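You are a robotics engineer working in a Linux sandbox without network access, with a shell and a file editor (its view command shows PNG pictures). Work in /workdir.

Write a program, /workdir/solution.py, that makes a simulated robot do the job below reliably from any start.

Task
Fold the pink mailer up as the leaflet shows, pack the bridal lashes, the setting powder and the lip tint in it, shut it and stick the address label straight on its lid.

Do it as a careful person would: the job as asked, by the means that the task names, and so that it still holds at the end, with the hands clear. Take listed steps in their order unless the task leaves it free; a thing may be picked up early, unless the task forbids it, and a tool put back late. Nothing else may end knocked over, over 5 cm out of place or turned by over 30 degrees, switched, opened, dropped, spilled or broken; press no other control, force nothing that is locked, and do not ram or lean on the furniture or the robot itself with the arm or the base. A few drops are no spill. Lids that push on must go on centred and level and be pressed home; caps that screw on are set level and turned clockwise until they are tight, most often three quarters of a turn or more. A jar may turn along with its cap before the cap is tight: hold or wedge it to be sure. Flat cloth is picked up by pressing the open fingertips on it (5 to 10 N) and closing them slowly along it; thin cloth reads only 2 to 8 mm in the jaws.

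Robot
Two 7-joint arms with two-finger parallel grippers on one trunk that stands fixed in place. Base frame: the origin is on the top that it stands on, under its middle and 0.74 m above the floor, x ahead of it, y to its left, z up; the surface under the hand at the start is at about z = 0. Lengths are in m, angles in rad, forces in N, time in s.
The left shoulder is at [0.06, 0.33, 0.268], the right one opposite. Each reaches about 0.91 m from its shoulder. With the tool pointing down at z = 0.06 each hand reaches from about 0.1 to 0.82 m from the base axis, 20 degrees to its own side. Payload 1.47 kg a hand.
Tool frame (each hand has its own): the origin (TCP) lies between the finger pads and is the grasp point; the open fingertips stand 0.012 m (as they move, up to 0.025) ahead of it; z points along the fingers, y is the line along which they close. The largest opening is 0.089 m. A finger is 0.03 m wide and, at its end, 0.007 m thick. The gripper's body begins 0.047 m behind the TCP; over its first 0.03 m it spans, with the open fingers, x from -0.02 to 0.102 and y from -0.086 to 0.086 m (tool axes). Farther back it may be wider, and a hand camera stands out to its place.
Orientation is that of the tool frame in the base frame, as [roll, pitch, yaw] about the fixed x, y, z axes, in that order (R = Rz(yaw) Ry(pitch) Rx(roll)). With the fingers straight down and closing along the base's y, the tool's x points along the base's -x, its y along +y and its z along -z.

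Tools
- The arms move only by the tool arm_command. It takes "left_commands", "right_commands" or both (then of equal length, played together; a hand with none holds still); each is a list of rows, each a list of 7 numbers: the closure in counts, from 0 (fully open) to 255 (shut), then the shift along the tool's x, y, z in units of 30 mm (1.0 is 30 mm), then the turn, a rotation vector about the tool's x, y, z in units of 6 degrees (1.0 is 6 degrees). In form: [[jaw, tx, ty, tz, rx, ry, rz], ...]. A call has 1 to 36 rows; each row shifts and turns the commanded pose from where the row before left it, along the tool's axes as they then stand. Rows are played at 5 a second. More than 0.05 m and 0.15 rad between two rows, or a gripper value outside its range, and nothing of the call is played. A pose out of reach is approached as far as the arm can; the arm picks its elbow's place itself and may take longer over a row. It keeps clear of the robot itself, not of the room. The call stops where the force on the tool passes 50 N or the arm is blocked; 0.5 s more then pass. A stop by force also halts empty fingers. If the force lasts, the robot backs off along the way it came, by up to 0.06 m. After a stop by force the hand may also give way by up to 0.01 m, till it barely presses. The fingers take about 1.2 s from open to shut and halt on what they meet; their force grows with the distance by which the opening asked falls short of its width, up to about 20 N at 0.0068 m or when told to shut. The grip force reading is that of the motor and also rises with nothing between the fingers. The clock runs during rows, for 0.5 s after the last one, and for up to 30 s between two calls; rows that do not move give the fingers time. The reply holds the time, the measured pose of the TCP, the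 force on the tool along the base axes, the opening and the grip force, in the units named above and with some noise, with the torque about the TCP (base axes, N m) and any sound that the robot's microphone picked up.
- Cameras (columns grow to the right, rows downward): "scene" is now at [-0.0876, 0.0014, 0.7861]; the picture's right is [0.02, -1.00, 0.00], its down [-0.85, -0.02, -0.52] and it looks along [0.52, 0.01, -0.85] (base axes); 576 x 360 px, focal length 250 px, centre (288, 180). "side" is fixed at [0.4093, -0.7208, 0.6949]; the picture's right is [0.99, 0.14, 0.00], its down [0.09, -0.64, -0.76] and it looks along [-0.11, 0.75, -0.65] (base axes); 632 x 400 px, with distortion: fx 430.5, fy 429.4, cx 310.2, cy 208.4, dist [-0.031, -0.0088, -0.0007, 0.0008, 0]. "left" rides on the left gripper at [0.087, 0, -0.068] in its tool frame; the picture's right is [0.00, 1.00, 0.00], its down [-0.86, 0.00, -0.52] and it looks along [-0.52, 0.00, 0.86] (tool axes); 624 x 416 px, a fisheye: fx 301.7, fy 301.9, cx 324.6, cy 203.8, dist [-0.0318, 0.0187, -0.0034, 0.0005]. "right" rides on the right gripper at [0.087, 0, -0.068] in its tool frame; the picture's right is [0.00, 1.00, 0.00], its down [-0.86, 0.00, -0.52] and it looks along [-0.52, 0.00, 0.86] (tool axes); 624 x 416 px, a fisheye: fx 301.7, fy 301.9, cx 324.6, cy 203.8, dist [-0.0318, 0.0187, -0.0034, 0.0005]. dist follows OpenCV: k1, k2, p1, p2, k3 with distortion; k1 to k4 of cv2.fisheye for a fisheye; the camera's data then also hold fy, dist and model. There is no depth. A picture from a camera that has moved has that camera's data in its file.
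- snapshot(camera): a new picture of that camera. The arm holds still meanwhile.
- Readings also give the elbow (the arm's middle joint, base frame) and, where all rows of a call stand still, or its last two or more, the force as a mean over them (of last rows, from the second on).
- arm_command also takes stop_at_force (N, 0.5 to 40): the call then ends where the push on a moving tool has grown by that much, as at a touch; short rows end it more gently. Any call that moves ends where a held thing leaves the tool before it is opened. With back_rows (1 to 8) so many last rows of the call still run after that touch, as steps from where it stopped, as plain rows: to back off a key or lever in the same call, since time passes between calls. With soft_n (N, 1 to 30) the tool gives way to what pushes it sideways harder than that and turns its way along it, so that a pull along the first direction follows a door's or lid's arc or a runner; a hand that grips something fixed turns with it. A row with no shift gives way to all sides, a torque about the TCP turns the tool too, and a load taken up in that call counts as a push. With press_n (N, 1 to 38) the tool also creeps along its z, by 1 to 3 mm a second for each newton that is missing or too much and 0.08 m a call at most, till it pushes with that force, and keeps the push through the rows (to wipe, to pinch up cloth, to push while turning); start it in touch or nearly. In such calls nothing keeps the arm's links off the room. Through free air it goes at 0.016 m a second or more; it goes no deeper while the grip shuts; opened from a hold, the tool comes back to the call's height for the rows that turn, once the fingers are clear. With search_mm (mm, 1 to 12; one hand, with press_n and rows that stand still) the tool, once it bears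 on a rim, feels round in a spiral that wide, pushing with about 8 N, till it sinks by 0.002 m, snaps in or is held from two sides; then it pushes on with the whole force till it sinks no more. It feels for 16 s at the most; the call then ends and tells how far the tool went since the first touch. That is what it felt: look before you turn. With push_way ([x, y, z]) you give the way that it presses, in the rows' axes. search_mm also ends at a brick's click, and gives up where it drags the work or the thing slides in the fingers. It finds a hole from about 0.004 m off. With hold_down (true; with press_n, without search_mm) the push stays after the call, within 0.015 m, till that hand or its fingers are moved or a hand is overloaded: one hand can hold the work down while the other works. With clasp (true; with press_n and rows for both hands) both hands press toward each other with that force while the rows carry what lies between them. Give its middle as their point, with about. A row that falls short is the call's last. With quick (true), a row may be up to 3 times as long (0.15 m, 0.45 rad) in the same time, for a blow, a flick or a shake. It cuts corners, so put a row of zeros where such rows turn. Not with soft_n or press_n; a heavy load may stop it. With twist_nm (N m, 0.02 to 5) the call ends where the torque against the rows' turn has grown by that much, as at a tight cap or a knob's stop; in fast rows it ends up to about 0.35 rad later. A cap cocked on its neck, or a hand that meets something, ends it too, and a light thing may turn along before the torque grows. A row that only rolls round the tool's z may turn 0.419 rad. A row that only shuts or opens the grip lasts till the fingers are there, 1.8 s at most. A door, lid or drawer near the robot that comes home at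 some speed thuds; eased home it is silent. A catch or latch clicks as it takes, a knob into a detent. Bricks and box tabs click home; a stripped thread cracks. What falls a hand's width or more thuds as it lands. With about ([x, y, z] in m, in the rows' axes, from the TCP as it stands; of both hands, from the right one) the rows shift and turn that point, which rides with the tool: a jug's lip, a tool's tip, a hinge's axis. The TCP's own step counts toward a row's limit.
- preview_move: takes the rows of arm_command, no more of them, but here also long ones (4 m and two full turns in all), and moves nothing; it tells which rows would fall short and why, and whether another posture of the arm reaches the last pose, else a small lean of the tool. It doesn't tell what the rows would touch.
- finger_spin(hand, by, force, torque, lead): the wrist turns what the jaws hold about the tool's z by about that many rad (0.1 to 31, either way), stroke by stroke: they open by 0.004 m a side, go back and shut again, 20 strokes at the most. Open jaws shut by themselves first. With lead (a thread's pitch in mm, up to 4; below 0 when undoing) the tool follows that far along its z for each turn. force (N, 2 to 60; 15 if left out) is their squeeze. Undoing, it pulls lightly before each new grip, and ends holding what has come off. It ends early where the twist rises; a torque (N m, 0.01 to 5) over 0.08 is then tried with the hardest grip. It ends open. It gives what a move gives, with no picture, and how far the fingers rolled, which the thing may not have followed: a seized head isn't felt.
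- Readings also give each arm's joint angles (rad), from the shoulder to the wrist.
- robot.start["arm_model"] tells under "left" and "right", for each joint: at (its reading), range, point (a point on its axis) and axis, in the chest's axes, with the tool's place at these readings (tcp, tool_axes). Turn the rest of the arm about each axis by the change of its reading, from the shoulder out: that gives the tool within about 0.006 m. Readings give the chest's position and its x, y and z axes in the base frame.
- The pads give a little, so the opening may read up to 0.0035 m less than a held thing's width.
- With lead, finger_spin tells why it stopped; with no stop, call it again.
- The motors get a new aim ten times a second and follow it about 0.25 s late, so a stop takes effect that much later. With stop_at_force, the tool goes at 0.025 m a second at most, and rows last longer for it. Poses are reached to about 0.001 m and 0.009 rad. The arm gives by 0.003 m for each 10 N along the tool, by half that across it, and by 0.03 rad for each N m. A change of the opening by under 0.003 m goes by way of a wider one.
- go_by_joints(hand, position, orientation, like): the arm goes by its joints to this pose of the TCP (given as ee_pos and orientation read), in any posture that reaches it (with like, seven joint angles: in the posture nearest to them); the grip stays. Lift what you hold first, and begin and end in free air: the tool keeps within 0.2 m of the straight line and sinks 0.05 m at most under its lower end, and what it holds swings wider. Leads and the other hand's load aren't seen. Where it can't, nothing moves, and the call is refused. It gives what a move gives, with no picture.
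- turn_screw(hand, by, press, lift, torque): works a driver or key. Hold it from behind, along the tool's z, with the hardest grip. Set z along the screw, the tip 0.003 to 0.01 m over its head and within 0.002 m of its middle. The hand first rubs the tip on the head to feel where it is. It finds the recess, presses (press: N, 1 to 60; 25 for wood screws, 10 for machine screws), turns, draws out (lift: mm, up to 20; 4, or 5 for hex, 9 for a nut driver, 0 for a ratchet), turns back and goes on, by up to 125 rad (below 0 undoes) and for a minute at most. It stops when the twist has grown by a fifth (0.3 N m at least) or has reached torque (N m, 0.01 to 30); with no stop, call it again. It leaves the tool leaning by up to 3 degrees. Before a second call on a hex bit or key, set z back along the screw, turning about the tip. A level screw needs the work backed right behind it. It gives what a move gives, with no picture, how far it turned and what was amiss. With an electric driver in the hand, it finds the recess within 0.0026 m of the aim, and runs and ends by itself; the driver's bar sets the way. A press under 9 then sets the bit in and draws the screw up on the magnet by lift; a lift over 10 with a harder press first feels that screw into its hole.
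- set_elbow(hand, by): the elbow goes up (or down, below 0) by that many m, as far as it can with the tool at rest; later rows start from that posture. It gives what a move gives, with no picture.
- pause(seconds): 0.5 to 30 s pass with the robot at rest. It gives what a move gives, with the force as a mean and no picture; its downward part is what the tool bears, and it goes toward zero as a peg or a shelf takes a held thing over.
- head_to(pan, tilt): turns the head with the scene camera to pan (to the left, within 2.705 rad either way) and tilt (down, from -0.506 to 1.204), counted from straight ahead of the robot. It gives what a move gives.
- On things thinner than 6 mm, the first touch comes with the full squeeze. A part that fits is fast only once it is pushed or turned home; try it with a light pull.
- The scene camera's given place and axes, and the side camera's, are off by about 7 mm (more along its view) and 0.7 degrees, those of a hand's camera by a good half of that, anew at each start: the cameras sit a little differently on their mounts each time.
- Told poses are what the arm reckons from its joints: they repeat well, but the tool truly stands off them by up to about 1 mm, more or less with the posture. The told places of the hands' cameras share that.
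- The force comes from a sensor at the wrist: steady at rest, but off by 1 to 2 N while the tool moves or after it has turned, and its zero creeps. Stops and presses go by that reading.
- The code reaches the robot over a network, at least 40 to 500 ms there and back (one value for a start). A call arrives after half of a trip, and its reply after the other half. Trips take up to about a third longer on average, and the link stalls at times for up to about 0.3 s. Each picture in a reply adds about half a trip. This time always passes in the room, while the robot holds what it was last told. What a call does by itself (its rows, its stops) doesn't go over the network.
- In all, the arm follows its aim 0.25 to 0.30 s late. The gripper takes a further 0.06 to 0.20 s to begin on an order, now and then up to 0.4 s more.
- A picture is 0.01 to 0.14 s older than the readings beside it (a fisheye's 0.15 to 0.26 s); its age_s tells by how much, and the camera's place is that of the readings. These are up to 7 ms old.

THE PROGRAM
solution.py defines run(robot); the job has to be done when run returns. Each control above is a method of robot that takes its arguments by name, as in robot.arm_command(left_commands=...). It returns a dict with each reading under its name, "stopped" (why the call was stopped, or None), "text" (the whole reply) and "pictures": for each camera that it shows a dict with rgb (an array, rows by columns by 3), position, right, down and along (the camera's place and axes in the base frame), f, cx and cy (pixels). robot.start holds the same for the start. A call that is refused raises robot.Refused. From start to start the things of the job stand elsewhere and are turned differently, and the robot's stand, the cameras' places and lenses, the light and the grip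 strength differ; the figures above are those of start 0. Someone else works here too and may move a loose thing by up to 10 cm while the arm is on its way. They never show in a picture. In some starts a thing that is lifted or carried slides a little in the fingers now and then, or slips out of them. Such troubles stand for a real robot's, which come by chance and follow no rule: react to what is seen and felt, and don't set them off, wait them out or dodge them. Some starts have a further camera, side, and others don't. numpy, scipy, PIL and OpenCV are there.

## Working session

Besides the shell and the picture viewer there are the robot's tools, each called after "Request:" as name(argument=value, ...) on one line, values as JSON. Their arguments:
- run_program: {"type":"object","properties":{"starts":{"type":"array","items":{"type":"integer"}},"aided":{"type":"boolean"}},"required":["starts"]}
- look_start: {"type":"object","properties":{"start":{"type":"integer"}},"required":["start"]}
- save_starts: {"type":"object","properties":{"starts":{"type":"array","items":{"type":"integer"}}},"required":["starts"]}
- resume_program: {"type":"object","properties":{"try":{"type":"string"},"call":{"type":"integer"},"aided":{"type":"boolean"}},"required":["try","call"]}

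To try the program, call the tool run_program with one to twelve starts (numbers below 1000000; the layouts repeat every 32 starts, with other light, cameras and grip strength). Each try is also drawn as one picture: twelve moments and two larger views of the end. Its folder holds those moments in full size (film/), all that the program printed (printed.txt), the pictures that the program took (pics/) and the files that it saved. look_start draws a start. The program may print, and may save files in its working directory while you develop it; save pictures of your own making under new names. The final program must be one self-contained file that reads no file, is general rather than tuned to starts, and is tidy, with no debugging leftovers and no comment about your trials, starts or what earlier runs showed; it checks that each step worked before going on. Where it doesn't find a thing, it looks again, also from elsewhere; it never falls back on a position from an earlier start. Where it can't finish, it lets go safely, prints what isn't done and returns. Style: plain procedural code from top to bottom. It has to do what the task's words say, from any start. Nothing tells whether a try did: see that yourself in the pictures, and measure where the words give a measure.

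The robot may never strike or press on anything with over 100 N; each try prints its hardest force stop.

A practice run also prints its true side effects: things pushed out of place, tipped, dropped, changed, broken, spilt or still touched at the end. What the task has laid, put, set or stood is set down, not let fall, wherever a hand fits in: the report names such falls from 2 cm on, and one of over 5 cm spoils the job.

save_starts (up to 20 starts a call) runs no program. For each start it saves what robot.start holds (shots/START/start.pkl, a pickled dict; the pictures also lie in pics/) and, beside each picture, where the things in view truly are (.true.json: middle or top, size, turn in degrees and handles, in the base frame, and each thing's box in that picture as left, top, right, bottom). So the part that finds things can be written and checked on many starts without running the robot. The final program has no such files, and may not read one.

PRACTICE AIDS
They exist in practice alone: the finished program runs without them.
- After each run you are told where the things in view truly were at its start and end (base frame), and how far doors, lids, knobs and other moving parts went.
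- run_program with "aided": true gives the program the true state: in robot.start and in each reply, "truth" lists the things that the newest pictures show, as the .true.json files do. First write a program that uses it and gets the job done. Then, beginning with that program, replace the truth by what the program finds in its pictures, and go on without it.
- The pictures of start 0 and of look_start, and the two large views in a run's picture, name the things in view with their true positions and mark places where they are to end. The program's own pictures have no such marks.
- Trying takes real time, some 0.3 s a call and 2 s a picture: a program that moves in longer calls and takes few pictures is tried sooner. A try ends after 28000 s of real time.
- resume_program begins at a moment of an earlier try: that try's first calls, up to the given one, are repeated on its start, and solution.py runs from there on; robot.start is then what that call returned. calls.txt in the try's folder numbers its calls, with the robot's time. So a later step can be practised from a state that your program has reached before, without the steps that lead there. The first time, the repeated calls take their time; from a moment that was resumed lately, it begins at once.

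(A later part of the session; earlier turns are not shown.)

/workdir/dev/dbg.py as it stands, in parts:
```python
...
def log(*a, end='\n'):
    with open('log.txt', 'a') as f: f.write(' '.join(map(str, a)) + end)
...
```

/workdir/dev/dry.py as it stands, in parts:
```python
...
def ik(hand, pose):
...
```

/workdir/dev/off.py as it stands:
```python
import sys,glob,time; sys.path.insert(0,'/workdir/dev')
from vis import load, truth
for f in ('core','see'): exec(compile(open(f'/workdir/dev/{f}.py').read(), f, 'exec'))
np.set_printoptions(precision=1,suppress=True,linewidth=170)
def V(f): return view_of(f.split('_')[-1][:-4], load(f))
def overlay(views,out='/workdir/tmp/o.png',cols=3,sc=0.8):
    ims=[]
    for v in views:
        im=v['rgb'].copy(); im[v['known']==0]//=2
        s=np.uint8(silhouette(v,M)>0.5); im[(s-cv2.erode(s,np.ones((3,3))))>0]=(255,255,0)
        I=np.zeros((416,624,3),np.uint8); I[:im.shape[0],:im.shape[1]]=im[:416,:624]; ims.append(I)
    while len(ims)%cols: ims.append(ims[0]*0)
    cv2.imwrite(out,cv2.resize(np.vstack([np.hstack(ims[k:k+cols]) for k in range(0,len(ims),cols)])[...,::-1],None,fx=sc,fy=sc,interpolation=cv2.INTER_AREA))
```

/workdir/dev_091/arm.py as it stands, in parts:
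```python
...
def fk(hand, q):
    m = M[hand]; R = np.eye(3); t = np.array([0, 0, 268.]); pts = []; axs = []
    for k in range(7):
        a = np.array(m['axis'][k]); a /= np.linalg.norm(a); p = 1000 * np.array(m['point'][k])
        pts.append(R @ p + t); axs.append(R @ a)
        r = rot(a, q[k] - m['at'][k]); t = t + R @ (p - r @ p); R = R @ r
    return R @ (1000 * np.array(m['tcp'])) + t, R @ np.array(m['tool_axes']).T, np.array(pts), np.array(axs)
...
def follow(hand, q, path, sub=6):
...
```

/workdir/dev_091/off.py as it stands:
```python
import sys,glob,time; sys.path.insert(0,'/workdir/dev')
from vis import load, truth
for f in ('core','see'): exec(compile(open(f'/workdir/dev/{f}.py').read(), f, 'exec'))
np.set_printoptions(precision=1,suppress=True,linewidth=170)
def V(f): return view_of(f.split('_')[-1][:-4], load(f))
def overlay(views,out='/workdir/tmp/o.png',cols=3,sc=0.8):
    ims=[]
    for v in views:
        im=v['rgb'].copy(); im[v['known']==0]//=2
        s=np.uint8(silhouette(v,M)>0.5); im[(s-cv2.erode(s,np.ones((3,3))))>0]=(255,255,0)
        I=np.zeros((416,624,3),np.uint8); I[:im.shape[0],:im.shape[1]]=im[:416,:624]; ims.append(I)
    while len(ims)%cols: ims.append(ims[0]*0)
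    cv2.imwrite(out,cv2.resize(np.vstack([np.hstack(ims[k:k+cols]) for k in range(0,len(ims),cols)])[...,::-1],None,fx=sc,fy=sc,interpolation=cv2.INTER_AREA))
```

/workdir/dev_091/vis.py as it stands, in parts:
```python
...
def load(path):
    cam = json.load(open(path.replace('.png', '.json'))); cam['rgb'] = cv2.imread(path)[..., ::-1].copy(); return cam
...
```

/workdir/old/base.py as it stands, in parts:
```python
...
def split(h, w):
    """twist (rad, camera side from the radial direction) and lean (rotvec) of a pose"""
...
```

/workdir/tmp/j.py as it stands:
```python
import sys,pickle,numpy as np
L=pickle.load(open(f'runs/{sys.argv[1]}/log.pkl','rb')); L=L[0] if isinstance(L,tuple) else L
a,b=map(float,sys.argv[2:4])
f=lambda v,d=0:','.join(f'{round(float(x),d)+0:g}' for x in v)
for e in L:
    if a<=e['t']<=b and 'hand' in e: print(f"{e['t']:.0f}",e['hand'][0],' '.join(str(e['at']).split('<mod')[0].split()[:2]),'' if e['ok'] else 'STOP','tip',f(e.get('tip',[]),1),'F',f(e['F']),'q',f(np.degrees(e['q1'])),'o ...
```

```bash
cd /workdir; cat dev/dry.py; cat dev/arm.py; cat tmp/dd.sh; cat tmp/lay.py; python3 tmp/lay.py 2>&1 | head -40
```

```text
import sys, numpy as np
sys.path.insert(0, '/workdir/dev')
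from arm import *
BOXES = [((-16, -13, -18), (16, 13, 25)), ((-16, -49, -47), (16, 49, -30)), ((-32, -50, -100), (32, 50, -47)), ((-56, -22, -118), (0, 22, -80)),
         ((70, -20, -96), (108, 20, -64)), ((-38, -38, -285), (38, 38, -100))]
PTS = np.vstack([np.stack(np.meshgrid(*[np.linspace(a, b, max(2, int((b - a) / 25) + 1)) for a, b in zip(*bx)]), -1).reshape(-1, 3) for bx in BOXES])
def gap(pose, P):
    L = (P - pose[0]) @ pose[1]
    return min(np.linalg.norm(np.maximum(np.maximum(np.array(a) - L, L - np.array(b)), 0), axis=1).min() for a, b in BOXES)
POST = np.array([(75, y, z) for y in (-25, 0, 25) for z in (100, 122)] + [(52 * np.cos(a), 52 * np.sin(a), z) for a in np.linspace(-2, 2, 9) for z in (20, 60)]
                + [(45 - 0.15 * (z - 120), y, z) for y in (-18, 18) for z in range(120, 700, 30)])
def ik(hand, pose):
    p, R = pose; w = p - 247 * R[:, 2] - fk(hand, np.zeros(7))[2][1]
    q = np.array([np.arctan2(w[1], w[0]) * (-1 if hand == 'left' else 1), 0, 0, 2.3, 0, 0.85, 0]); start = fk(hand, q)[:2]
    ax = np.cross(start[1][:, 2], R[:, 2]); ang = np.arctan2(np.linalg.norm(ax), start[1][:, 2] @ R[:, 2])
    R1 = Rot.from_rotvec(ax / (np.linalg.norm(ax) + 1e-9) * ang).as_matrix() @ start[1]
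    for a, b in ((start, (p, R1)), ((p, R1), pose), (pose, pose)):
        v = Rot.from_matrix(b[1] @ a[1].T).as_rotvec()
        for k in np.linspace(0, 1, 41)[1:]:
            pp, RR, J = jac(hand, q); J[:, 2] = 0
            e = np.r_[(a[0] + (b[0] - a[0]) * k - pp) / 1000, Rot.from_matrix(Rot.from_rotvec(v * k).as_matrix() @ a[1] @ RR.T).as_rotvec()]
            q = q + J.T @ np.linalg.solve(J @ J.T + 1e-5 * np.eye(6), e)
    q[6] = (q[6] + np.pi) % (2 * np.pi) - np.pi
    return q
class Fake:
    width = 0.007
    class Refused(Exception): pass
    def __init__(s, start=0, verbose=False, obstacles=None):
        d = pickle.load(open(f'/workdir/shots/{start}/start.pkl', 'rb'))
        s.q = {h: np.array(d[h + '_joint angles']) for h in ('left', 'right')}
        s.aim = {h: fk(h, s.q[h])[:2] for h in s.q}; s.aim = {h: (p, Rot.from_matrix(R).as_matrix()) for h, (p, R) in s.aim.items()}
        s.jaw = {h: 0 for h in s.q}; s.t = 0; s.bad = []; s.verbose = verbose; s.obstacles = obstacles or {}
        s.start = dict(d, **s.reply())
    def reply(s, stopped=None):
        r = dict(time_s=s.t, stopped=stopped, text='click')
        for h, (p, R) in s.aim.items():
            r.update({h + '_ee_pos': p / 1000, h + '_orientation': Rot.from_matrix(R).as_euler('xyz'), h + '_force': np.zeros(3), h + '_joint angles': s.q[h], h + '_elbow': fk(h, s.q[h])[2][3] / 1000,
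                      h + '_opening': max(s.width, 0.0888 * (1 - s.jaw[h] / 255)), h + '_grasp_force': 0})
        return r
    def pause(s, seconds): s.t += seconds; return s.reply()
    def head_to(s, **k): return s.reply()
    def snapshot(s, camera): return dict(pictures={camera: None})
    def set_elbow(s, hand, by): s.q[hand] = ik(hand, s.aim[hand]); return s.reply()
    def go_by_joints(s, hand, position, orientation, like=None):
        s.aim[hand] = (1000 * np.array(position), Rot.from_euler('xyz', orientation).as_matrix()); return s.set_elbow(hand, 0)
    def arm_command(s, left_commands=None, right_commands=None, stop_at_force=None, **o):
        cmd = {h: c for h, c in (('left', left_commands), ('right', right_commands)) if c}; Q = {h: [] for h in cmd}; stopped = None; near = {}
        for k in range(len(list(cmd.values())[0])):
            s.t += 0.2
            for h, c in cmd.items():
                p, R = s.aim[h]; r = np.array(c[k]); s.jaw[h] = r[0]
                new = (p + R @ r[1:4] * 30, R @ Rot.from_rotvec(np.radians(6 * r[4:])).as_matrix())
                s.q[h] = follow(h, s.q[h], [s.aim[h], new], 3)[-1]; s.aim[h] = new; Q[h].append(s.q[h])
                if stop_at_force and (new[0] + new[1][:, 2] * 24)[2] < 0: stopped = 'force'
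                other = s.aim['left' if h == 'right' else 'right']
                for n, P in dict(hand=PTS @ other[1].T + other[0], post=POST, **s.obstacles).items(): near[n] = min(near.get(n, 999), gap(new, P))
            if stopped: break
        s.t += 0.7
        f = sys._getframe(1)
        while f.f_code.co_name in ('play', 'move', 'travel', 'nudge', 'hold', 'let_up', 'slide'): f = f.f_back
        for h in cmd:
            q = np.degrees(Q[h]); w = []
            for n, v, bad in (('j3', abs(q[:, 2]).max(), 150), ('j4', q[:, 3].max(), 178), ('j5', abs(q[:, 4]).max(), 170), ('j7', abs(q[:, 6]).max(), 195),
                              ('jump', abs(np.diff(q, axis=0)).max() if len(q) > 1 else 0, 55)):
                if v > bad: w.append(f'{n}={v:.0f}')
            w += [f'{n}:{v:.0f}' for n, v in near.items() if v < (0 if n == 'hand' and f.f_code.co_name == 'push_back' else 3)]
            if q[:, 3].max() > 200 or abs(q[:, 4]).max() > 200: s.q[h] = ik(h, s.aim[h])
            if s.verbose is None: s.bad += [f'{h[0]}.{f.f_code.co_name[:6]}{f.f_lineno}:' + ','.join(w)] * bool(w)
            elif w or s.verbose: print(h[0], f'{f.f_code.co_name}:{f.f_lineno}', q[-1].round().astype(int), *w)
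        return s.reply(stopped)

import cv2, glob, zlib, time, os
from vis import load, truth
IMS = []
def program():
    G = {}
    for f in ('core', 'see', 'room', 'fold', 'shut', 'main'):
        s = open(f'/workdir/dev/{f}.py').read()
        s = s.replace("    if margin[spans] > min(", "    if told(locals()) or margin[spans] > min(")
        s = s.replace("    return np.minimum.reduce([spare_reach(hand, wrists), turning", "    S['parts'] = [spare_reach(hand, wrists), turning, 13 - 45 * dodge, room]; return np.minimum.reduce([spare_reach(hand, wrists), turning")
        exec(compile(s, f, 'exec'), G)
    return G
TR = pickle.load(open('/workdir/tmp/TR.pkl', 'rb'))
def surveyed(G, layout):
    T, S, MM = TR[layout], G['S'], G['M']; m = T['pink mailer']; MM['x'], MM['y'], MM['yaw'] = 1000 * m['centre'][0], 1000 * m['centre'][1], m['yaw']
    for n, top in G['TOP'].items(): S['things'][n] = (np.r_[1000 * np.array(T[n]['centre'][:2]), top], T[n]['yaw'])
    free = np.ones((161, 161), np.float32); px = lambda P: np.int32(np.round((np.array(P)[:, :2] - (-500, -800)) / 10))
    for n, t in T.items():
        if 'corners' in t: cv2.fillPoly(free, [px(1000 * np.array(t['corners']))], 0)
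        elif 'size' in t and 'mailer' not in n and n not in G['SIZE'] and 'tray' not in n:
            sx, sy = 500 * np.array(t['size'][:2]); sy2 = sy + 300 * ('leaf' in n)
            cv2.fillPoly(free, [px(1000 * np.array(t['centre']) + np.array([(sx, sy2, 0), (-sx, sy2, 0), (-sx, -sy, 0), (sx, -sy, 0)]) @ G['turn']('z', t['yaw']).T)], 0)
    if layout == 16: free[79:121, 93:] = 0
    if m['yaw'] > 0: free[:, (500 + (395 if layout in (20, 24) else 435 if layout in (2, 4, 13, 14, 25, 27, 28) else 485)) // 10 + 1:] = 0
    G.update(from_above=lambda *a: 2 * free, silhouette=lambda *a: np.zeros(1)); G['map_room']([{'green': np.zeros(1, bool)}])
def dry(layout, verbose=None, upto=99):
    G = program(); S, MM = G['S'], G['M']; robot = Fake(layout, verbose); rooms = []
    def told(L):
        c = tuple(L['cells'][0]); f = sys._getframe(2); f = f.f_back if f.f_code.co_name == 'make_room' else f; stay = L['margin'][L['spans']] > min(L['margin'][c] - 3, 6)
        rooms.append(f"{f.f_code.co_name[:6]}[" + (f"{L['margin'][L['spans']]:.0f}" if stay else '%d,%d,%d:%d' % (*L['places'][c], L['margin'][c]) + ' c%d' % L['cost'][c] * int(L['cost'][c] > 70)) + ']'); G['last'] = L
        k = L['spans'] if stay else c; P = L['places'][k]; why = {'card': min(G['card_margin'](b, P) for b in [{}, *L['bends']])}
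        for h, ws in L['needs'].items():
            for n, w in enumerate(ws + [L['grips'][h]] if h in L['grips'] else ws):
                G['hand_margin'](h, w, P); why.update({f'{h[0]}{n}{t}': v for t, v in zip(('reach', 'tw', 'j7', 'room'), S['parts'])})
        if L['margin'][k] < 5: rooms[-1] += '{' + ' '.join(f'{n}{why[n]:.0f}' for n in sorted(why, key=why.get)[:3]) + '}'
        im = np.uint8(np.stack([(S['room'][..., k] < 0) * 200 + 40 for k in (0, 5, 11)], -1))[110:40:-1, 140:20:-1]; im = cv2.resize(im, None, fx=3, fy=3, interpolation=0)
        px = lambda P: np.int32(np.stack([(605 - P[..., 1]) * .3, (605 - P[..., 0]) * .3], -1)); place = L['places'][L['spans'] if stay else c]
        for o in G['folded'](MM).values(): cv2.polylines(im, [px(G['placed'](o[1], place))], True, (180, 130, 255))
        for side, ws in L['needs'].items():
            for w in ws:
                b = px(G['placed'](G['to_mailer'](G['balls'](w)), place)); cv2.polylines(im, [b[[0, 7, 3, 5]]], False, (0, 255, 255 * (side == 'left')))
        if S['edge'] < 600: im[int((605 - S['edge']) * .3)] = 128
        cv2.putText(im, f'{layout} ' + rooms[-1], (2, 205), 0, 0.4, (0, 0, 255)); IMS.append(im)
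    def locate(*c):
        robot.width = 0.007
        if 'tuck' in c and MM['tuck'] > 50 and MM['back'] > 80: MM['lid'] = -39
    def find(views, name, top, near=None):
        robot.width = G['SIZE'][name][1] / 1000 if near is not None else 0.007
        return None if S['labeller'] else S['things'][name] if near is not None else (G['to_base']((0, 0, top)), 0)
    expect = G['expect']; G['expect'] = lambda c, t: expect(c or 'lid slipped' in t, t)
    plan = G['plan']; surveyed(G, layout)
    G.update(told=told, locate=locate, find=find, look=lambda *c: [None], survey=lambda: None, label_line=lambda hand, h: G['travel']({hand: G['on_label'](G['LEFTWARD'][hand], 35, 160, 88)}) or (4, 0), shows=lambda *a: True, hold=lambda *a, **k: None, check_grip=lambda: None, plan=lambda: plan()[:upto],
             print=lambda *a: None if a[0][:5] in ('label', 'The m') else print(*a))
    G['run'](robot)
    print(layout, f'edge {S["edge"]:.0f} t{robot.t:.0f}', *rooms, '\n    ', *robot.bad)
    return G
if __name__ == '__main__':
    for layout in sys.argv[1:]: t = time.time(); dry(int(layout)); print('    cpu', round(time.time() - t))
    while len(IMS) % 4: IMS.append(IMS[0] * 0)
    if IMS: cv2.imwrite('/workdir/tmp/o.png', np.vstack([np.hstack(IMS[k:k + 4]) for k in range(0, len(IMS), 4)][-4:]))
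import pickle, numpy as np
from scipy.spatial.transform import Rotation as Rot
M = pickle.load(open('/workdir/shots/0/start.pkl', 'rb'))['arm_model']
def rot(a, t):
    K = np.array([[0, -a[2], a[1]], [a[2], 0, -a[0]], [-a[1], a[0], 0]]); return np.eye(3) + np.sin(t) * K + (1 - np.cos(t)) * K @ K
def fk(hand, q):
    m = M[hand]; R = np.eye(3); t = np.array([0, 0, 268.]); pts = []; axs = []
    for k in range(7):
        a = np.array(m['axis'][k]); a /= np.linalg.norm(a); p = 1000 * np.array(m['point'][k])
        pts.append(R @ p + t); axs.append(R @ a)
        r = rot(a, q[k] - m['at'][k]); t = t + R @ (p - r @ p); R = R @ r
    return R @ (1000 * np.array(m['tcp'])) + t, R @ np.array(m['tool_axes']).T, np.array(pts), np.array(axs)
def jac(hand, q):
    p, R, pts, axs = fk(hand, q)
    return p, R, np.vstack([np.cross(axs, p - pts).T / 1000, axs.T])
def follow(hand, q, path, sub=6):
    q = np.array(q, float); out = []
    for a, b in zip(path, path[1:]):
        w = Rot.from_matrix(b[1] @ a[1].T).as_rotvec()
        for k in range(1, sub + 1):
            gp, gR = a[0] + (b[0] - a[0]) * k / sub, Rot.from_rotvec(w * k / sub).as_matrix() @ a[1]
            p, R, J = jac(hand, q)
            e = np.r_[(gp - p) / 1000, Rot.from_matrix(gR @ R.T).as_rotvec()]
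            q = q + J.T @ np.linalg.solve(J @ J.T + 1e-5 * np.eye(6), e)
        out.append(q)
    return out
#!/bin/bash
# dd.sh LAYOUTS: dry runs, two at a time
cd /workdir; export OMP_NUM_THREADS=1 OPENBLAS_NUM_THREADS=1
printf '%s\n' "$@" | xargs -P2 -I{} sh -c 'python3 dev/dry.py {} > tmp/dry_{}.txt 2>&1'
for l in "$@"; do grep -v "cpu" tmp/dry_$l.txt | cut -c1-${W:-520}; done
exec(open('/workdir/dev/off.py').read())
import pickle; TR=pickle.load(open('tmp/TR.pkl','rb')); ims=[]; k=0.3
for s in map(int,sys.argv[1:]):
    T=TR[s]; im=np.full((int(900*k),int(1400*k),3),255,np.uint8)
    P=lambda p:np.int32(np.c_[700-np.array(p)[:,1],650-np.array(p)[:,0]]*k)
    def rect(c,yaw,sx,sy,col): cv2.polylines(im,[P(c+np.array([(sx,sy,0),(-sx,sy,0),(-sx,-sy,0),(sx,-sy,0)])/2@turn('z',yaw).T)],True,col)
    for n,t in T.items():
        if 'mailer' not in n and 'size' in t: rect(1000*np.array(t['centre']),t['yaw'],*1000*np.array(t['size'][:2]),(0,160,0))
    c=1000*np.array(T[TINT]['centre']); rect(c,T[TINT]['yaw'],160,260,(255,0,0))
    c=1000*np.array(T[LABEL]['centre']); rect(c+61*heading(T[LABEL]['yaw']+90),T[LABEL]['yaw'],120,118,(0,0,0))
    for c,r in (((0,0),52),((60,330),64),((60,-330),64)): cv2.circle(im,tuple(P([c])[0]),int(r*k),(90,90,90),-1)
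    m=T['pink mailer']; M['x'],M['y'],M['yaw']=1000*m['centre'][0],1000*m['centre'][1],m['yaw']
    for o in folded({}).values(): cv2.polylines(im,[P(to_base(o[0]))],True,(0,0,255))
    for x in (200,400): cv2.polylines(im,[P([(x,-700),(x,700)])],False,(220,220,220))
    cv2.putText(im,str(s),(4,14),0,0.5,(0,0,255),1); im[0]=im[:,0]=0; ims.append(im)
    print(s,[(n[:9],np.int32(1000*np.array(t['centre'])).tolist(),t['yaw'])+((np.int32(1000*np.array(t['size'])).tolist(),t['tilt']) if 'leaf' in n else ()) for n,t in T.items() if n in('pink mailer',LABEL) or 'leaf' in n])
while len(ims)%3: ims.append(ims[0]*0)
cv2.imwrite('tmp/o.png',np.vstack([np.hstack(ims[i:i+3]) for i in range(0,len(ims),3)]))
Traceback (most recent call last):
  File "/workdir/tmp/lay.py", line 18, in <module>
    cv2.imwrite('tmp/o.png',np.vstack([np.hstack(ims[i:i+3]) for i in range(0,len(ims),3)]))
                            ~~~~~~~~~^^^^^^^^^^^^^^^^^^^^^^^^^^^^^^^^^^^^^^^^^^^^^^^^^^^^^^
ValueError: need at least one array to concatenate
```

```bash
cd /workdir; for s in 9 23 19; do echo == $s; grep "^#\|room\|elbow" runs/096_start$s/log.txt | cut -c1-110 | head -34; done; python3 tmp/lay.py 6 7 8 9 11 16 18 19 23 29 | cut -c1-200
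```

```text
== 9
# find the things t0.0
  elbow t24 left -12,-39,43,135,26,77,103 -> 10,-30,27,136,14,72,114
# crease the back wall t24.7
  room lift_lid:854 107,-162,-80 -27 -> 157,-142,-90 5,13
  room lift_lid:871 158,-143,-90 -97 -> 278,-83,-100 14,126
  elbow t180 right -33,-60,22,152,19,86,66 -> -20,-56,13,153,11,83,76
# raise the front wall t181.8
# raise the back wall t244.1
  room push_back:931 276,-84,-100 -24 -> 246,-54,-110 10,8
# lock one side t323.7
  room fold_ears:980 241,-56,-109 -182 -> 381,-186,-94 1,36
  room right_back_wall:994 385,-188,-93 -57 -> 265,-68,-113 10,30
  room roll_side:1021 266,-67,-113 -130 -> 316,-117,-88 12,14
# lock the other side t430.3
  room fold_ears:980 314,-117,-88 2 -> 274,-67,-113 11,13
  room roll_side:1021 277,-68,-113 7 -> 317,-128,-88 10,15
  elbow t503 left -9,-53,31,147,25,83,98 -> 24,-44,8,148,6,76,119
  elbow t508 right 99,-58,-48,138,140,-89,-21 -> 32,-23,-21,133,172,-69,-74
# clear the hands t521.9
== 23
# find the things t0.0
  elbow t11 right -25,-52,-26,153,-19,67,-12 -> -39,-48,-15,154,-7,65,-23
  elbow t26 left -14,-38,47,133,28,76,104 -> 30,-25,13,135,6,69,124
# crease the back wall t27.1
  room lift_lid:854 121,-154,-109 -38 -> 161,-144,-89 3,16
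  room lift_lid:871 162,-146,-89 -98 -> 252,-76,-104 7,145
# raise the front wall t189.9
# raise the back wall t253.4
  elbow t258 right 23,-53,41,172,42,56,131 -> 45,-45,17,174,19,47,148
  room push_back:931 249,-76,-104 -33 -> 219,-86,-124 1,24
  elbow t304 right 57,-49,-63,162,-38,52,-25 -> 6,-26,-5,164,15,44,-65
  elbow t340 right -50,-69,30,152,28,93,42 -> -4,-57,1,154,1,83,75
# lock one side t341.0
  room fold_ears:980 213,-89,-122 -173 -> 343,-299,-92 3,49
  room right_back_wall:994 346,-300,-91 -29 -> 176,-80,-141 7,54
  elbow t410 right 53,-58,-47,162,-36,70,-91 -> 18,-42,-14,164,-6,59,-118
  room roll_side:1021 181,-78,-141 -78 -> 321,-118,-86 12,35
  elbow t423 right -42,-61,21,153,19,87,38 -> -30,-58,14,153,11,84,47
# lock the other side t460.2
  room fold_ears:980 319,-123,-87 -20 -> 269,-123,-72 -9,406
  elbow t486 left 131,-45,-103,173,18,-32,103 -> 163,-22,-147,171,-39,-38,156
  elbow t496 left 146,-46,-65,122,139,-83,5 -> 88,-7,-40,118,175,-68,-40
  room fold_ears:980 271,-123,-73 -9 -> 281,-13,-108 3,55
  room roll_side:1021 283,-14,-108 8 -> 283,26,-108 10,8
  elbow t576 left -14,-55,26,149,21,84,89 -> 12,-49,8,150,6,79,106
# pack the setting powder t577.2
# pack the bridal lashes t608.6
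# pack the lip tint t644.8
# fold one wing t674.7
  room fold_wing:1160 285,-13,-107 8 -> 275,-13,-102 14,2
# fold the other wing t711.0
  room fold_wing:1160 287,-14,-107 -45 -> 267,-24,-97 14,5
# bend the tuck flap t752.8
  room bend_tuck:1183 268,-24,-97 3 -> 348,186,-87 12,46
== 19
# find the things t0.0
  elbow t28 right -12,-37,44,135,26,76,104 -> 11,-29,27,136,14,71,115
# crease the back wall t29.8
  room lift_lid:854 111,159,-63 -60 -> 181,149,-78 0,31
  room lift_lid:871 182,151,-78 -90 -> 262,81,-78 8,20
# raise the front wall t212.2
# raise the back wall t281.2
  elbow t288 left 15,-62,50,171,51,65,123 -> 41,-47,22,174,24,49,143
  room push_back:931 243,74,-78 -20 -> 223,64,-78 -3,9
# lock one side t381.1
  room fold_ears:980 217,69,-79 -196 -> 367,-81,-69 -3,39
  room right_back_wall:994 368,-79,-69 -57 -> 278,-69,-44 13,20
  room roll_side:1021 279,-70,-44 -51 -> 289,90,-99 12,37
# lock the other side t499.3
  room fold_ears:980 288,92,-99 -30 -> 278,72,-74 7,11
  elbow t527 right 138,-36,-119,138,21,25,69 -> 169,-21,-148,135,53,37,47
  room roll_side:1021 280,71,-74 5 -> 320,101,-99 12,13
  elbow t555 right 129,-44,-59,127,143,-81,-5 -> 72,-13,-32,123,173,-68,-46
  elbow t578 right 80,-69,-56,167,-47,58,-104 -> 46,-47,-18,170,3,43,-141
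# pack the setting powder t611.3
  elbow t625 left -34,-62,-27,166,-27,68,24 -> -55,-57,-7,167,-7,62,6
# pack the bridal lashes t651.9
  elbow t670 left -65,-77,-30,169,-33,80,31 -> -92,-69,-8,171,-9,69,8
# pack the lip tint t693.4
  elbow t710 left -36,-80,-35,168,-39,84,38 -> -66,-67,-12,170,-14,69,12
# fold one wing t733.2
  room fold_wing:1160 322,101,-98 -60 -> 282,71,-78 12,11
  room fold_wing:1160 285,70,-78 -15 -> 295,70,-83 14,2
# fold the other wing t838.3
  room fold_wing:1160 297,71,-82 14 -> 297,71,-82 14,0
# bend the tuck flap t876.0
  room bend_tuck:1183 296,71,-82 3 -> 316,-29,-72 12,21
# shut the lid t915.6
  room close_lid:1214 316,-29,-72 -17 -> 306,-29,-87 12,6
6 [('pink mail', [113, 135, 2], -86.0), ('address l', [73, -189, 76], -85.0), ('leaflet', [557, 137, 133], -89.0, [420, 193, 265], 0)]
7 [('pink mail', [85, 156, 2], -98.0), ('address l', [95, -164, 76], -63.0), ('leaflet', [587, 241, 133], -93.0, [420, 193, 265], 0)]
8 [('pink mail', [119, 165, 2], -79.0), ('address l', [13, -161, 76], -91.0), ('leaflet', [578, 193, 133], -90.0, [420, 193, 265], 0)]
9 [('pink mail', [108, -166, 2], -79.0), ('address l', [22, -465, 76], -110.0), ('leaflet', [572, -113, 133], -100.0, [420, 193, 265], 0)]
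11 [('pink mail', [76, -174, 2], -89.0), ('address l', [-3, -468, 76], -106.0), ('leaflet', [533, -136, 133], -85.0, [420, 193, 265], 0)]
16 [('pink mail', [130, 165, 2], -60.0), ('address l', [91, -215, 76], -69.0)]
18 [('pink mail', [69, 164, 2], -88.0), ('address l', [101, -183, 76], -67.0), ('leaflet', [524, 185, 133], -78.0, [420, 193, 265], 0)]
19 [('pink mail', [111, 164, 2], -65.0), ('address l', [39, -121, 76], -87.0), ('leaflet', [537, 228, 133], -88.0, [420, 193, 265], 0)]
23 [('pink mail', [122, -159, 2], -108.0), ('address l', [57, -494, 76], -82.0), ('leaflet', [528, -112, 133], -81.0, [420, 193, 265], 0)]
29 [('pink mail', [127, -141, 2], -107.0), ('address l', [24, -496, 76], -73.0), ('leaflet', [545, -116, 133], -94.0, [420, 193, 265], 0)]
```

View /workdir/tmp/o.png

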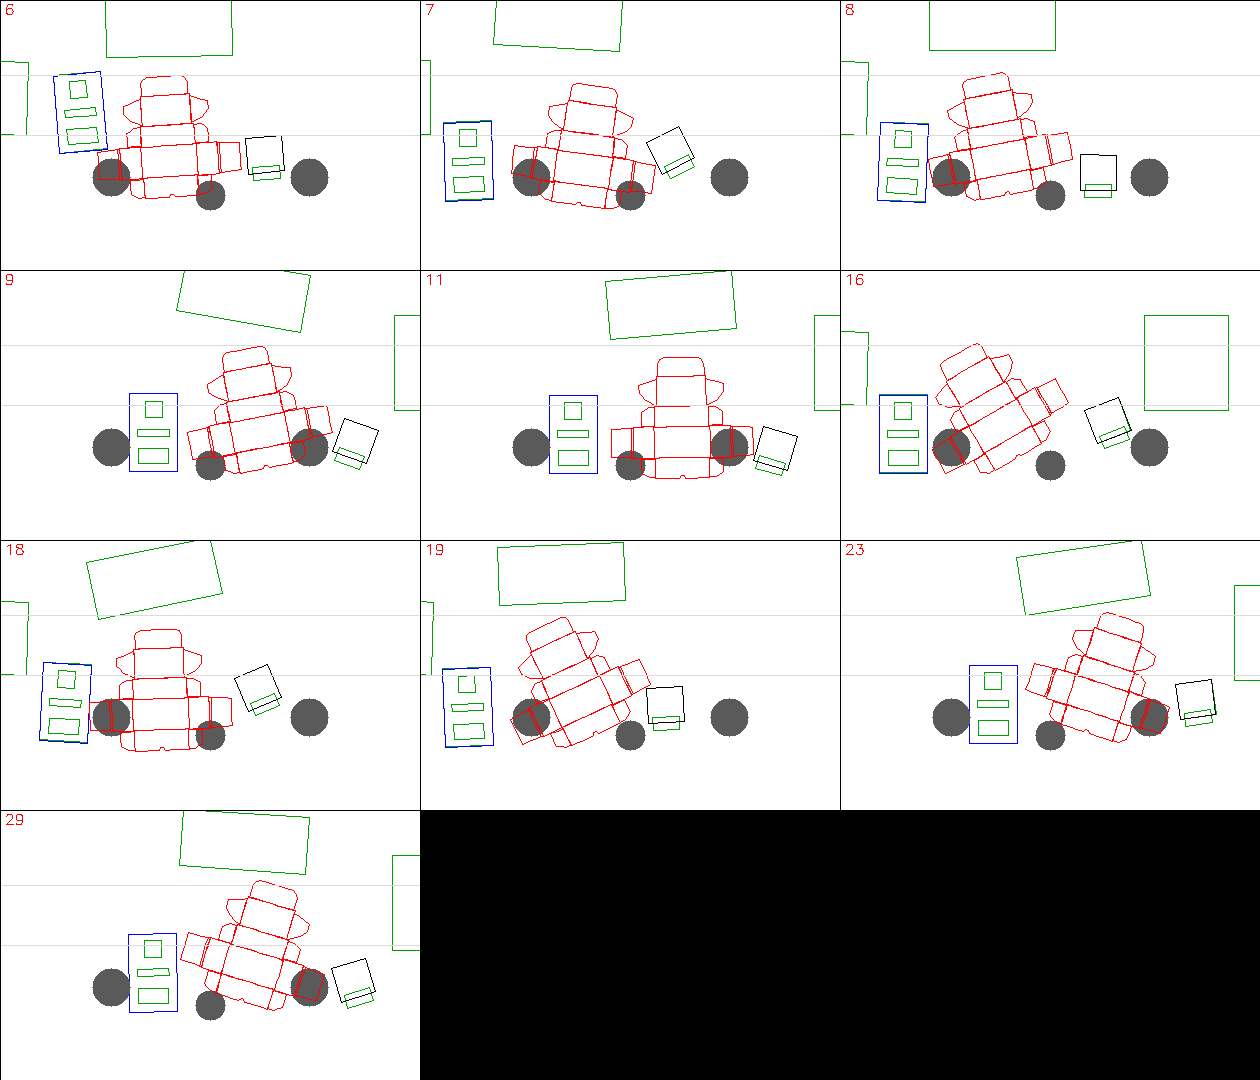

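```bash
cd /workdir; cat > tmp/t1.py <<'E'
import sys; sys.path.insert(0,'dev')
from dry import *
L=pickle.load(open('runs/096_start9/log.pkl','rb'))[0]
for e in L:
    if 478<e['t']<495 and 'hand' in e:
        h=e['hand']; Q=follow(h,e['q0'],[p[:2] for p in e['path']],8)
        print(round(e['t']),h,'real',np.degrees(e['q1']).round(),'follow',np.degrees(Q[-1]).round(),'maxj7',np.degrees(abs(np.array(Q)[:,6]).max()).round(),'ik',np.degrees(ik(h,e['path'][-1][:2])).round())
        print('     pts',fk(h,e['q1'])[2][3:].round().tolist())
E
python3 tmp/t1.py; for s in 19 23; do python3 tmp/j.py 096_start$s 300 620 | grep "roll_side:103[14]\|r roll_side:1029\|l roll_side:1029"; done;  python3 tmp/j.py 091_start2 100 420 | grep "roll_side" | tail -12
```

```text
479 left real [ 17. -16.   0. 146.  25.  55. 158.] follow [ 19. -16.  -2. 146.  24.  55. 159.] maxj7 159.0 ik [ 17. -16.   0. 146.  25.  55. 158.]
     pts [[31.0, 338.0, 564.0], [330.0, 248.0, 403.0], [330.0, 248.0, 403.0], [392.0, 213.0, 303.0]]
481 right real [ 45. -29.  30. 174. 136.  11.  56.] follow [ 32. -38.  50. 178. 127.  21.  77.] maxj7 118.0 ik [ 63. -25.   0. 169. 154.   5.  23.]
     pts [[-32.0, -384.0, 546.0], [105.0, -169.0, 305.0], [105.0, -169.0, 305.0], [175.0, -166.0, 203.0]]
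482 left real [ 20.  -7.   3. 150.  32.  41. 153.] follow [ 20.  -7.   2. 150.  32.  41. 154.] maxj7 154.0 ik [ 22.  -7.   0. 150.  31.  41. 154.]
     pts [[77.0, 322.0, 565.0], [322.0, 223.0, 334.0], [322.0, 223.0, 334.0], [384.0, 195.0, 232.0]]
486 left real [ 28. -10.  14. 147.  34.  41. 173.] follow [ 28.  -9.  14. 147.  34.  41. 173.] maxj7 173.0 ik [ 42.  -9.   0. 147.  31.  39. 175.]
     pts [[56.0, 318.0, 565.0], [275.0, 132.0, 364.0], [275.0, 132.0, 364.0], [335.0, 80.0, 269.0]]
486 right real [145. -12. -73. 152. 128. -17.  53.] follow [ 51. -14.  21. 171.  54.   4. 132.] maxj7 132.0 ik [ 65. -15.   0. 174.  28.   1. 151.]
     pts [[126.0, -315.0, 558.0], [151.0, -67.0, 310.0], [151.0, -67.0, 310.0], [203.0, -101.0, 203.0]]
491 left real [-47. -43. 100. 137.  55.  51. 171.] follow [ 38.   8.  15. 141.  -9.  33. 217.] maxj7 217.0 ik [  53.    7.    0.  141.   -6.   33. -146.]
     pts [[-45.0, 144.0, 476.0], [229.0, 20.0, 294.0], [229.0, 20.0, 294.0], [305.0, 7.0, 198.0]]
494 left real [-47. -43. 101. 137.  55.  51. 171.] follow [-48. -42. 102. 138.  57.  50. 169.] maxj7 178.0 ik [  52.    8.    0.  143.   -2.   30. -150.]
     pts [[-44.0, 143.0, 475.0], [230.0, 19.0, 294.0], [230.0, 19.0, 294.0], [306.0, 6.0, 198.0]]
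478 l roll_side:1029 make_side:1053  tip -98.3,-5.6,104.7 F 0,1,-1 q -2,-36,19,166,39,54,161 o0.0
478 r roll_side:1029 make_side:1053  tip 0.2,-53.4,40.2 F 1,0,0 q 80,8,-9,146,37,8,134 o2.7
482 l roll_side:1031 make_side:1053  tip -90.3,-3.6,23.3 F 0,-2,-2 q -32,-36,77,162,51,43,170 o16.7
488 l roll_side:1034 make_side:1053  tip -90.2,-3.2,17.9 F 0,0,0 q -34,-38,79,162,56,44,166 o15.0
584 r roll_side:1029 make_side:1053  tip 98.3,-5.2,104.9 F 1,0,0 q 70,-13,-18,154,16,21,-134 o0.0
584 l roll_side:1029 make_side:1053  tip -0.6,-53.2,39.9 F 0,1,-1 q 12,-19,31,167,59,31,71 o2.7
588 r roll_side:1031 make_side:1053  tip 89.4,-2.5,24.4 F 1,2,-3 q 78,12,-23,136,5,36,-120 o16.0
594 r roll_side:1034 make_side:1053  tip 88.7,-3.2,18.6 F 0,1,0 q 76,12,-21,138,7,32,-122 o13.9
440 r roll_side:1029 make_side:1053  tip 98,-5.1,106 F 0,-1,0 q -17,-35,26,164,43,56,155 o0.0
440 l roll_side:1029 make_side:1053  tip 0,-54.2,40.3 F 0,0,0 q 61,13,6,138,31,11,129 o2.8
444 r roll_side:1031 make_side:1053  tip 89.5,-2.4,25.1 F 0,2,-1 q -39,-32,75,161,47,41,170 o16.8
450 r roll_side:1034 make_side:1053  tip 88,-2.9,19.2 F 0,0,0 q -45,-43,81,160,62,49,159 o14.8
555 l roll_side:1029 make_side:1053  tip -98.7,-5.1,105.9 F 1,0,0 q 35,-18,0,156,31,41,175 o0.0
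555 r roll_side:1029 make_side:1053  tip -2.5,-52.3,40.7 F 1,-1,2 q 28,-6,44,161,58,5,123 o2.8
560 l roll_side:1031 make_side:1053  tip -89.8,-3.5,24.7 F -1,-2,-3 q -41,-62,90,144,69,67,162 o15.7
566 l roll_side:1034 make_side:1053  tip -89.2,-3.3,18.4 F 0,0,0 q -42,-52,93,146,67,57,162 o15.1
254 l roll_side:998 make_side:1021  tip 2,-52,39.5 F 0,1,0 q 13,13,15,135,34,28,85 o2.9
257 r roll_side:1000 make_side:1021  tip -89.3,-2.3,25.3 F 1,3,-2 q 69,18,-25,128,9,38,41 o15.7
263 r roll_side:1003 make_side:1021  tip -88.3,-3.3,17.8 F 0,0,0 q 67,19,-23,129,11,35,39 o14.1
265 r let_go:733 roll_side:1004  tip -87.5,-2.3,89.7 F 0,0,0 q 68,9,-25,127,4,46,43 o30.1
324 l travel:271 roll_side:993  tip 243.5,-5,138.4 F 0,0,-1 q 10,-2,-10,131,22,59,-30 o0.0
326 r roll_side:994 make_side:1021  tip -19,-52,69.4 F 0,1,0 q 48,6,-11,142,98,23,55 o2.9
327 l roll_side:996 make_side:1021  tip 224.2,-4.5,67.4 F 0,0,0 q 12,5,-8,136,27,48,-34 o0.0
329 l roll_side:998 make_side:1021  tip 98.1,-3.9,105.4 F 0,1,0 q 21,-2,1,138,28,46,-17 o0.0
329 r roll_side:998 make_side:1021  tip 0.2,-52,39.6 F 0,0,0 q 57,14,-15,135,47,18,109 o2.9
334 l roll_side:1000 make_side:1021  tip 89.8,-1.9,25.1 F 1,0,-2 q 37,9,-3,139,-5,33,20 o14.7
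339 l roll_side:1003 make_side:1021  tip 88.6,-3.1,18.9 F 0,0,0 q 35,10,-2,140,-1,30,16 o14.7
341 l let_go:733 roll_side:1004  tip 87.2,-3.2,90.6 F 0,0,0 q 34,0,-1,137,-1,43,16 o30.1
```

```bash
cd /workdir; for s in 096_start9 096_start19 096_start23 095_start23; do python3 tmp/j.py $s 20 230 | grep "lift_lid:86[3-9]\|lift_lid:857" | grep -v let_up; grep -B2 -m1 "^# raise the front" runs/$s/log.txt; done; grep -A14 "fold one wing" runs/096_start19/log.txt | cut -c1-170; python3 tmp/j.py 096_start19 750 780
```

```text
129 r lift_lid:857  tip 19.6,29.2,197.2 F 0,2,2 q -13,-65,28,158,40,98,90 o2.8
151 r lift_lid:863  tip 19.1,0.3,278.7 F 2,7,-25 q -15,-69,21,147,36,113,94 o3.2
157 r lift_lid:865  tip 19.8,106.4,233.7 F -1,0,-2 q -22,-46,31,144,37,94,87 o2.8
160 r lift_lid:867  tip 19.6,177.9,149.9 F 0,-1,1 q -30,-26,44,144,37,72,84 o2.8
   ! t180 right hand out of reach, approached as far as the arm can: row 1 travel:282 park:572
  loc t182 (277,-84,-100)  d=0.6,-1.4,0.1 b0.3 1s
# raise the front wall t181.8
154 l lift_lid:857  tip -19,29.7,197.1 F 2,-5,1 q -4,-61,19,160,35,89,104 o3.1
180 l lift_lid:863  tip -19.4,2.6,284.1 F 5,-7,-24 q -6,-65,15,148,32,105,109 o4.8
186 l lift_lid:865  tip -21.8,108.1,239.6 F -1,3,-1 q -11,-42,17,145,30,87,100 o3.1
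189 l lift_lid:867  tip -19.9,178.8,150 F 0,0,0 q -14,-21,22,146,29,66,94 o2.7
  loc t204 (257,79,-82) bw=46/45 tf=36/31 d=0.8,-9.8,2.6 tilt=8 b0.9 0s
  loc t212 (244,74,-78)  d=-0.8,0.5,0.1 tilt=2 b0.1 2s
# raise the front wall t212.2
137 r lift_lid:857  tip 19.7,28.4,196.8 F 2,7,1 q -2,-59,21,159,35,92,95 o3.1
160 r lift_lid:863  tip 21,0.1,282.9 F 2,2,-15 q -3,-63,16,147,31,107,100 o3.1
166 r lift_lid:865  tip 20.8,105.8,233.4 F 0,2,0 q -8,-41,22,144,31,88,93 o2.8
168 r lift_lid:867  tip 20,177.1,149.4 F 0,-1,1 q -12,-19,28,143,29,68,90 o2.8
  loc t183 (252,-75,-104) bw=44/45 tf=30/31 d=1.2,-1.1,0.0 tilt=1 b0.2 0s
  loc t190 (250,-76,-104) tf=6/4 d=0.8,-0.4,-0.2 b0.3 2s
# raise the front wall t189.9
# find the things t260.2
# raise the front wall t260.2
# fold one wing t733.2
  loc t742 (322,101,-98)  d=0.2,-1.4,-0.5 b0.4 0s
  room fold_wing:1160 322,101,-98 -60 -> 282,71,-78 12,11
  loc t757 (284,71,-79) fw=90/90 bw=83/85 d=-0.3,-1.1,0.7 b0.6 0s
  FAIL the wing was not caught fold_wing:1169 <module>:74
  at fail t777 L(-150,69,117)F(0,-1,-1)o56.4 R(0,-53,39)F(0,0,-1)o2.7 fw=90/90 bw=91/85 llw=14/0 d=-0.3,-1.1,0.7
  loc t789 (285,70,-78) l=-12/-15 tf=5/-9 llw=14/0 d=-1.2,-2.7,-0.4 b2.5 18s
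  room fold_wing:1160 285,70,-78 -15 -> 295,70,-83 14,2
  loc t816 (295,71,-82) fw=90/90 bw=91/94 l=-12/-15 d=-1.4,0.5,-1.0 b1.9 0s
  loc t838 (295,71,-82) fw=90/90 bw=91/94 l=-12/-15 d=-1.4,0,-0.6 b1.2 1s
# fold the other wing t838.3
  loc t846 (297,71,-82) tf=5/-9 d=-0.8,-1.5,-0.9 b1.9 0s
  room fold_wing:1160 297,71,-82 14 -> 297,71,-82 14,0
  loc t876 (296,71,-82) fw=90/90 bw=91/94 l=-12/-17 d=-1.3,-1.2,0.3 b0.7 0s
# bend the tuck flap t876.0
753 r slide:713 make_room:727  tip 53,-83.4,38.7 F 0,0,-1 q 29,4,36,150,41,14,105 o2.7
754 l travel:277 park:572  tip -245.4,49.9,234 F 0,0,-1 q -19,-56,15,152,12,83,77 o88.7
762 l travel:277 fold_wing:1161  tip -186.4,129.9,62.1 F -1,-1,-1 q 1,17,-22,134,45,79,63 o56.1
766 l fold_wing:1164  tip -59,81.6,102.8 F 0,0,-1 q 12,1,-12,146,56,69,77 o0.0
777 l fold_wing:1167  tip -150.2,68.9,117.5 F -1,0,-1 q 4,-5,-20,149,42,76,74 o56.4
780 l withdraw:1340  tip -171.5,81.5,154.7 F 0,-1,-1 q 1,-8,-22,144,37,83,78 o56.4
```

```bash
cd /workdir; cat > tmp/tops.py <<'E'
import sys,pickle
for r in sys.argv[1:]:
    L,St=pickle.load(open(f'runs/{r}/log.pkl','rb')); out=[]; last=None
    for e in L:
        if e['kind']=='loc':
            g=lambda n:round(e['truth'][n]['now']) if n in e['truth'] else '-'
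            v=(g('left wall top'),g('right wall top'),g('back wall'))
            st=[s[0] for s in St if s[1]<e['t']][-1]
            if v!=last and v[:2] not in((0,0),('-','-')): out.append(f"{st[:4]+st.split()[-1][:4]}:{v[0]}/{v[1]}/b{v[2]}"); last=v
    print(r,*out)
E
python3 tmp/tops.py 096_start19 096_start23 091_start2 091_start13 094_start24
```

```text
096_start19 creawall:-/0/b- creawall:-/0/b46 creawall:-1/0/b- raiswall:-1/-/b46 raiswall:-/0/b- lockside:89/-/b83 lockside:89/1/b- lockside:89/-/b83 lockside:89/88/b83 packpowd:89/88/b- foldwing:89/88/b83 foldwing:88/88/b- foldwing:88/88/b91 foldwing:88/88/b- foldwing:88/88/b91 bendflap:88/87/b91 shutlid:87/87/b- makelabe:82/81/b90
096_start23 creawall:0/-/b- creawall:-/0/b0 raiswall:-/0/b46 raiswall:0/-/b- lockside:-/91/b84 lockside:1/91/b- lockside:-/91/b84 lockside:1/91/b- lockside:-/91/b84 lockside:90/90/b84 packpowd:90/90/b- foldwing:90/90/b86 foldwing:90/90/b- foldwing:90/90/b86 foldwing:90/90/b87 bendflap:90/90/b86 shutlid:89/89/b- makelabe:84/85/b88
091_start2 creawall:0/-/b0 creawall:0/-/b29 raiswall:0/-/b28 lockside:-/0/b84 lockside:86/-/b83 lockside:86/1/b- lockside:86/-/b83 lockside:86/87/b83 packpowd:86/87/b- foldwing:86/87/b83 foldwing:86/87/b86 foldwing:86/87/b- foldwing:86/87/b86 foldwing:86/86/b89 bendflap:86/86/b84 shutlid:85/86/b- makelabe:83/85/b-
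091_start13 creawall:0/-/b0 creawall:0/-/b28 lockside:93/-/b86 lockside:93/1/b- lockside:93/-/b86 lockside:92/92/b84 packpowd:92/92/b- foldwing:92/92/b84 foldwing:92/92/b89 foldwing:92/92/b- foldwing:92/92/b89 foldwing:92/92/b87 bendflap:92/92/b85 shutlid:91/92/b- makelabe:89/90/b-
094_start24 creawall:0/-/b0 creawall:0/-/b28 raiswall:-/0/b- lockside:-/0/b79 lockside:-/0/b74 lockside:80/-/b82 lockside:80/1/b- lockside:80/-/b82 lockside:80/80/b82 packpowd:80/80/b- foldwing:80/80/b82 foldwing:80/80/b86 foldwing:80/80/b- foldwing:80/80/b86 foldwing:79/80/b87 bendflap:79/80/b84 shutlid:79/80/b- makelabe:78/79/b-
```

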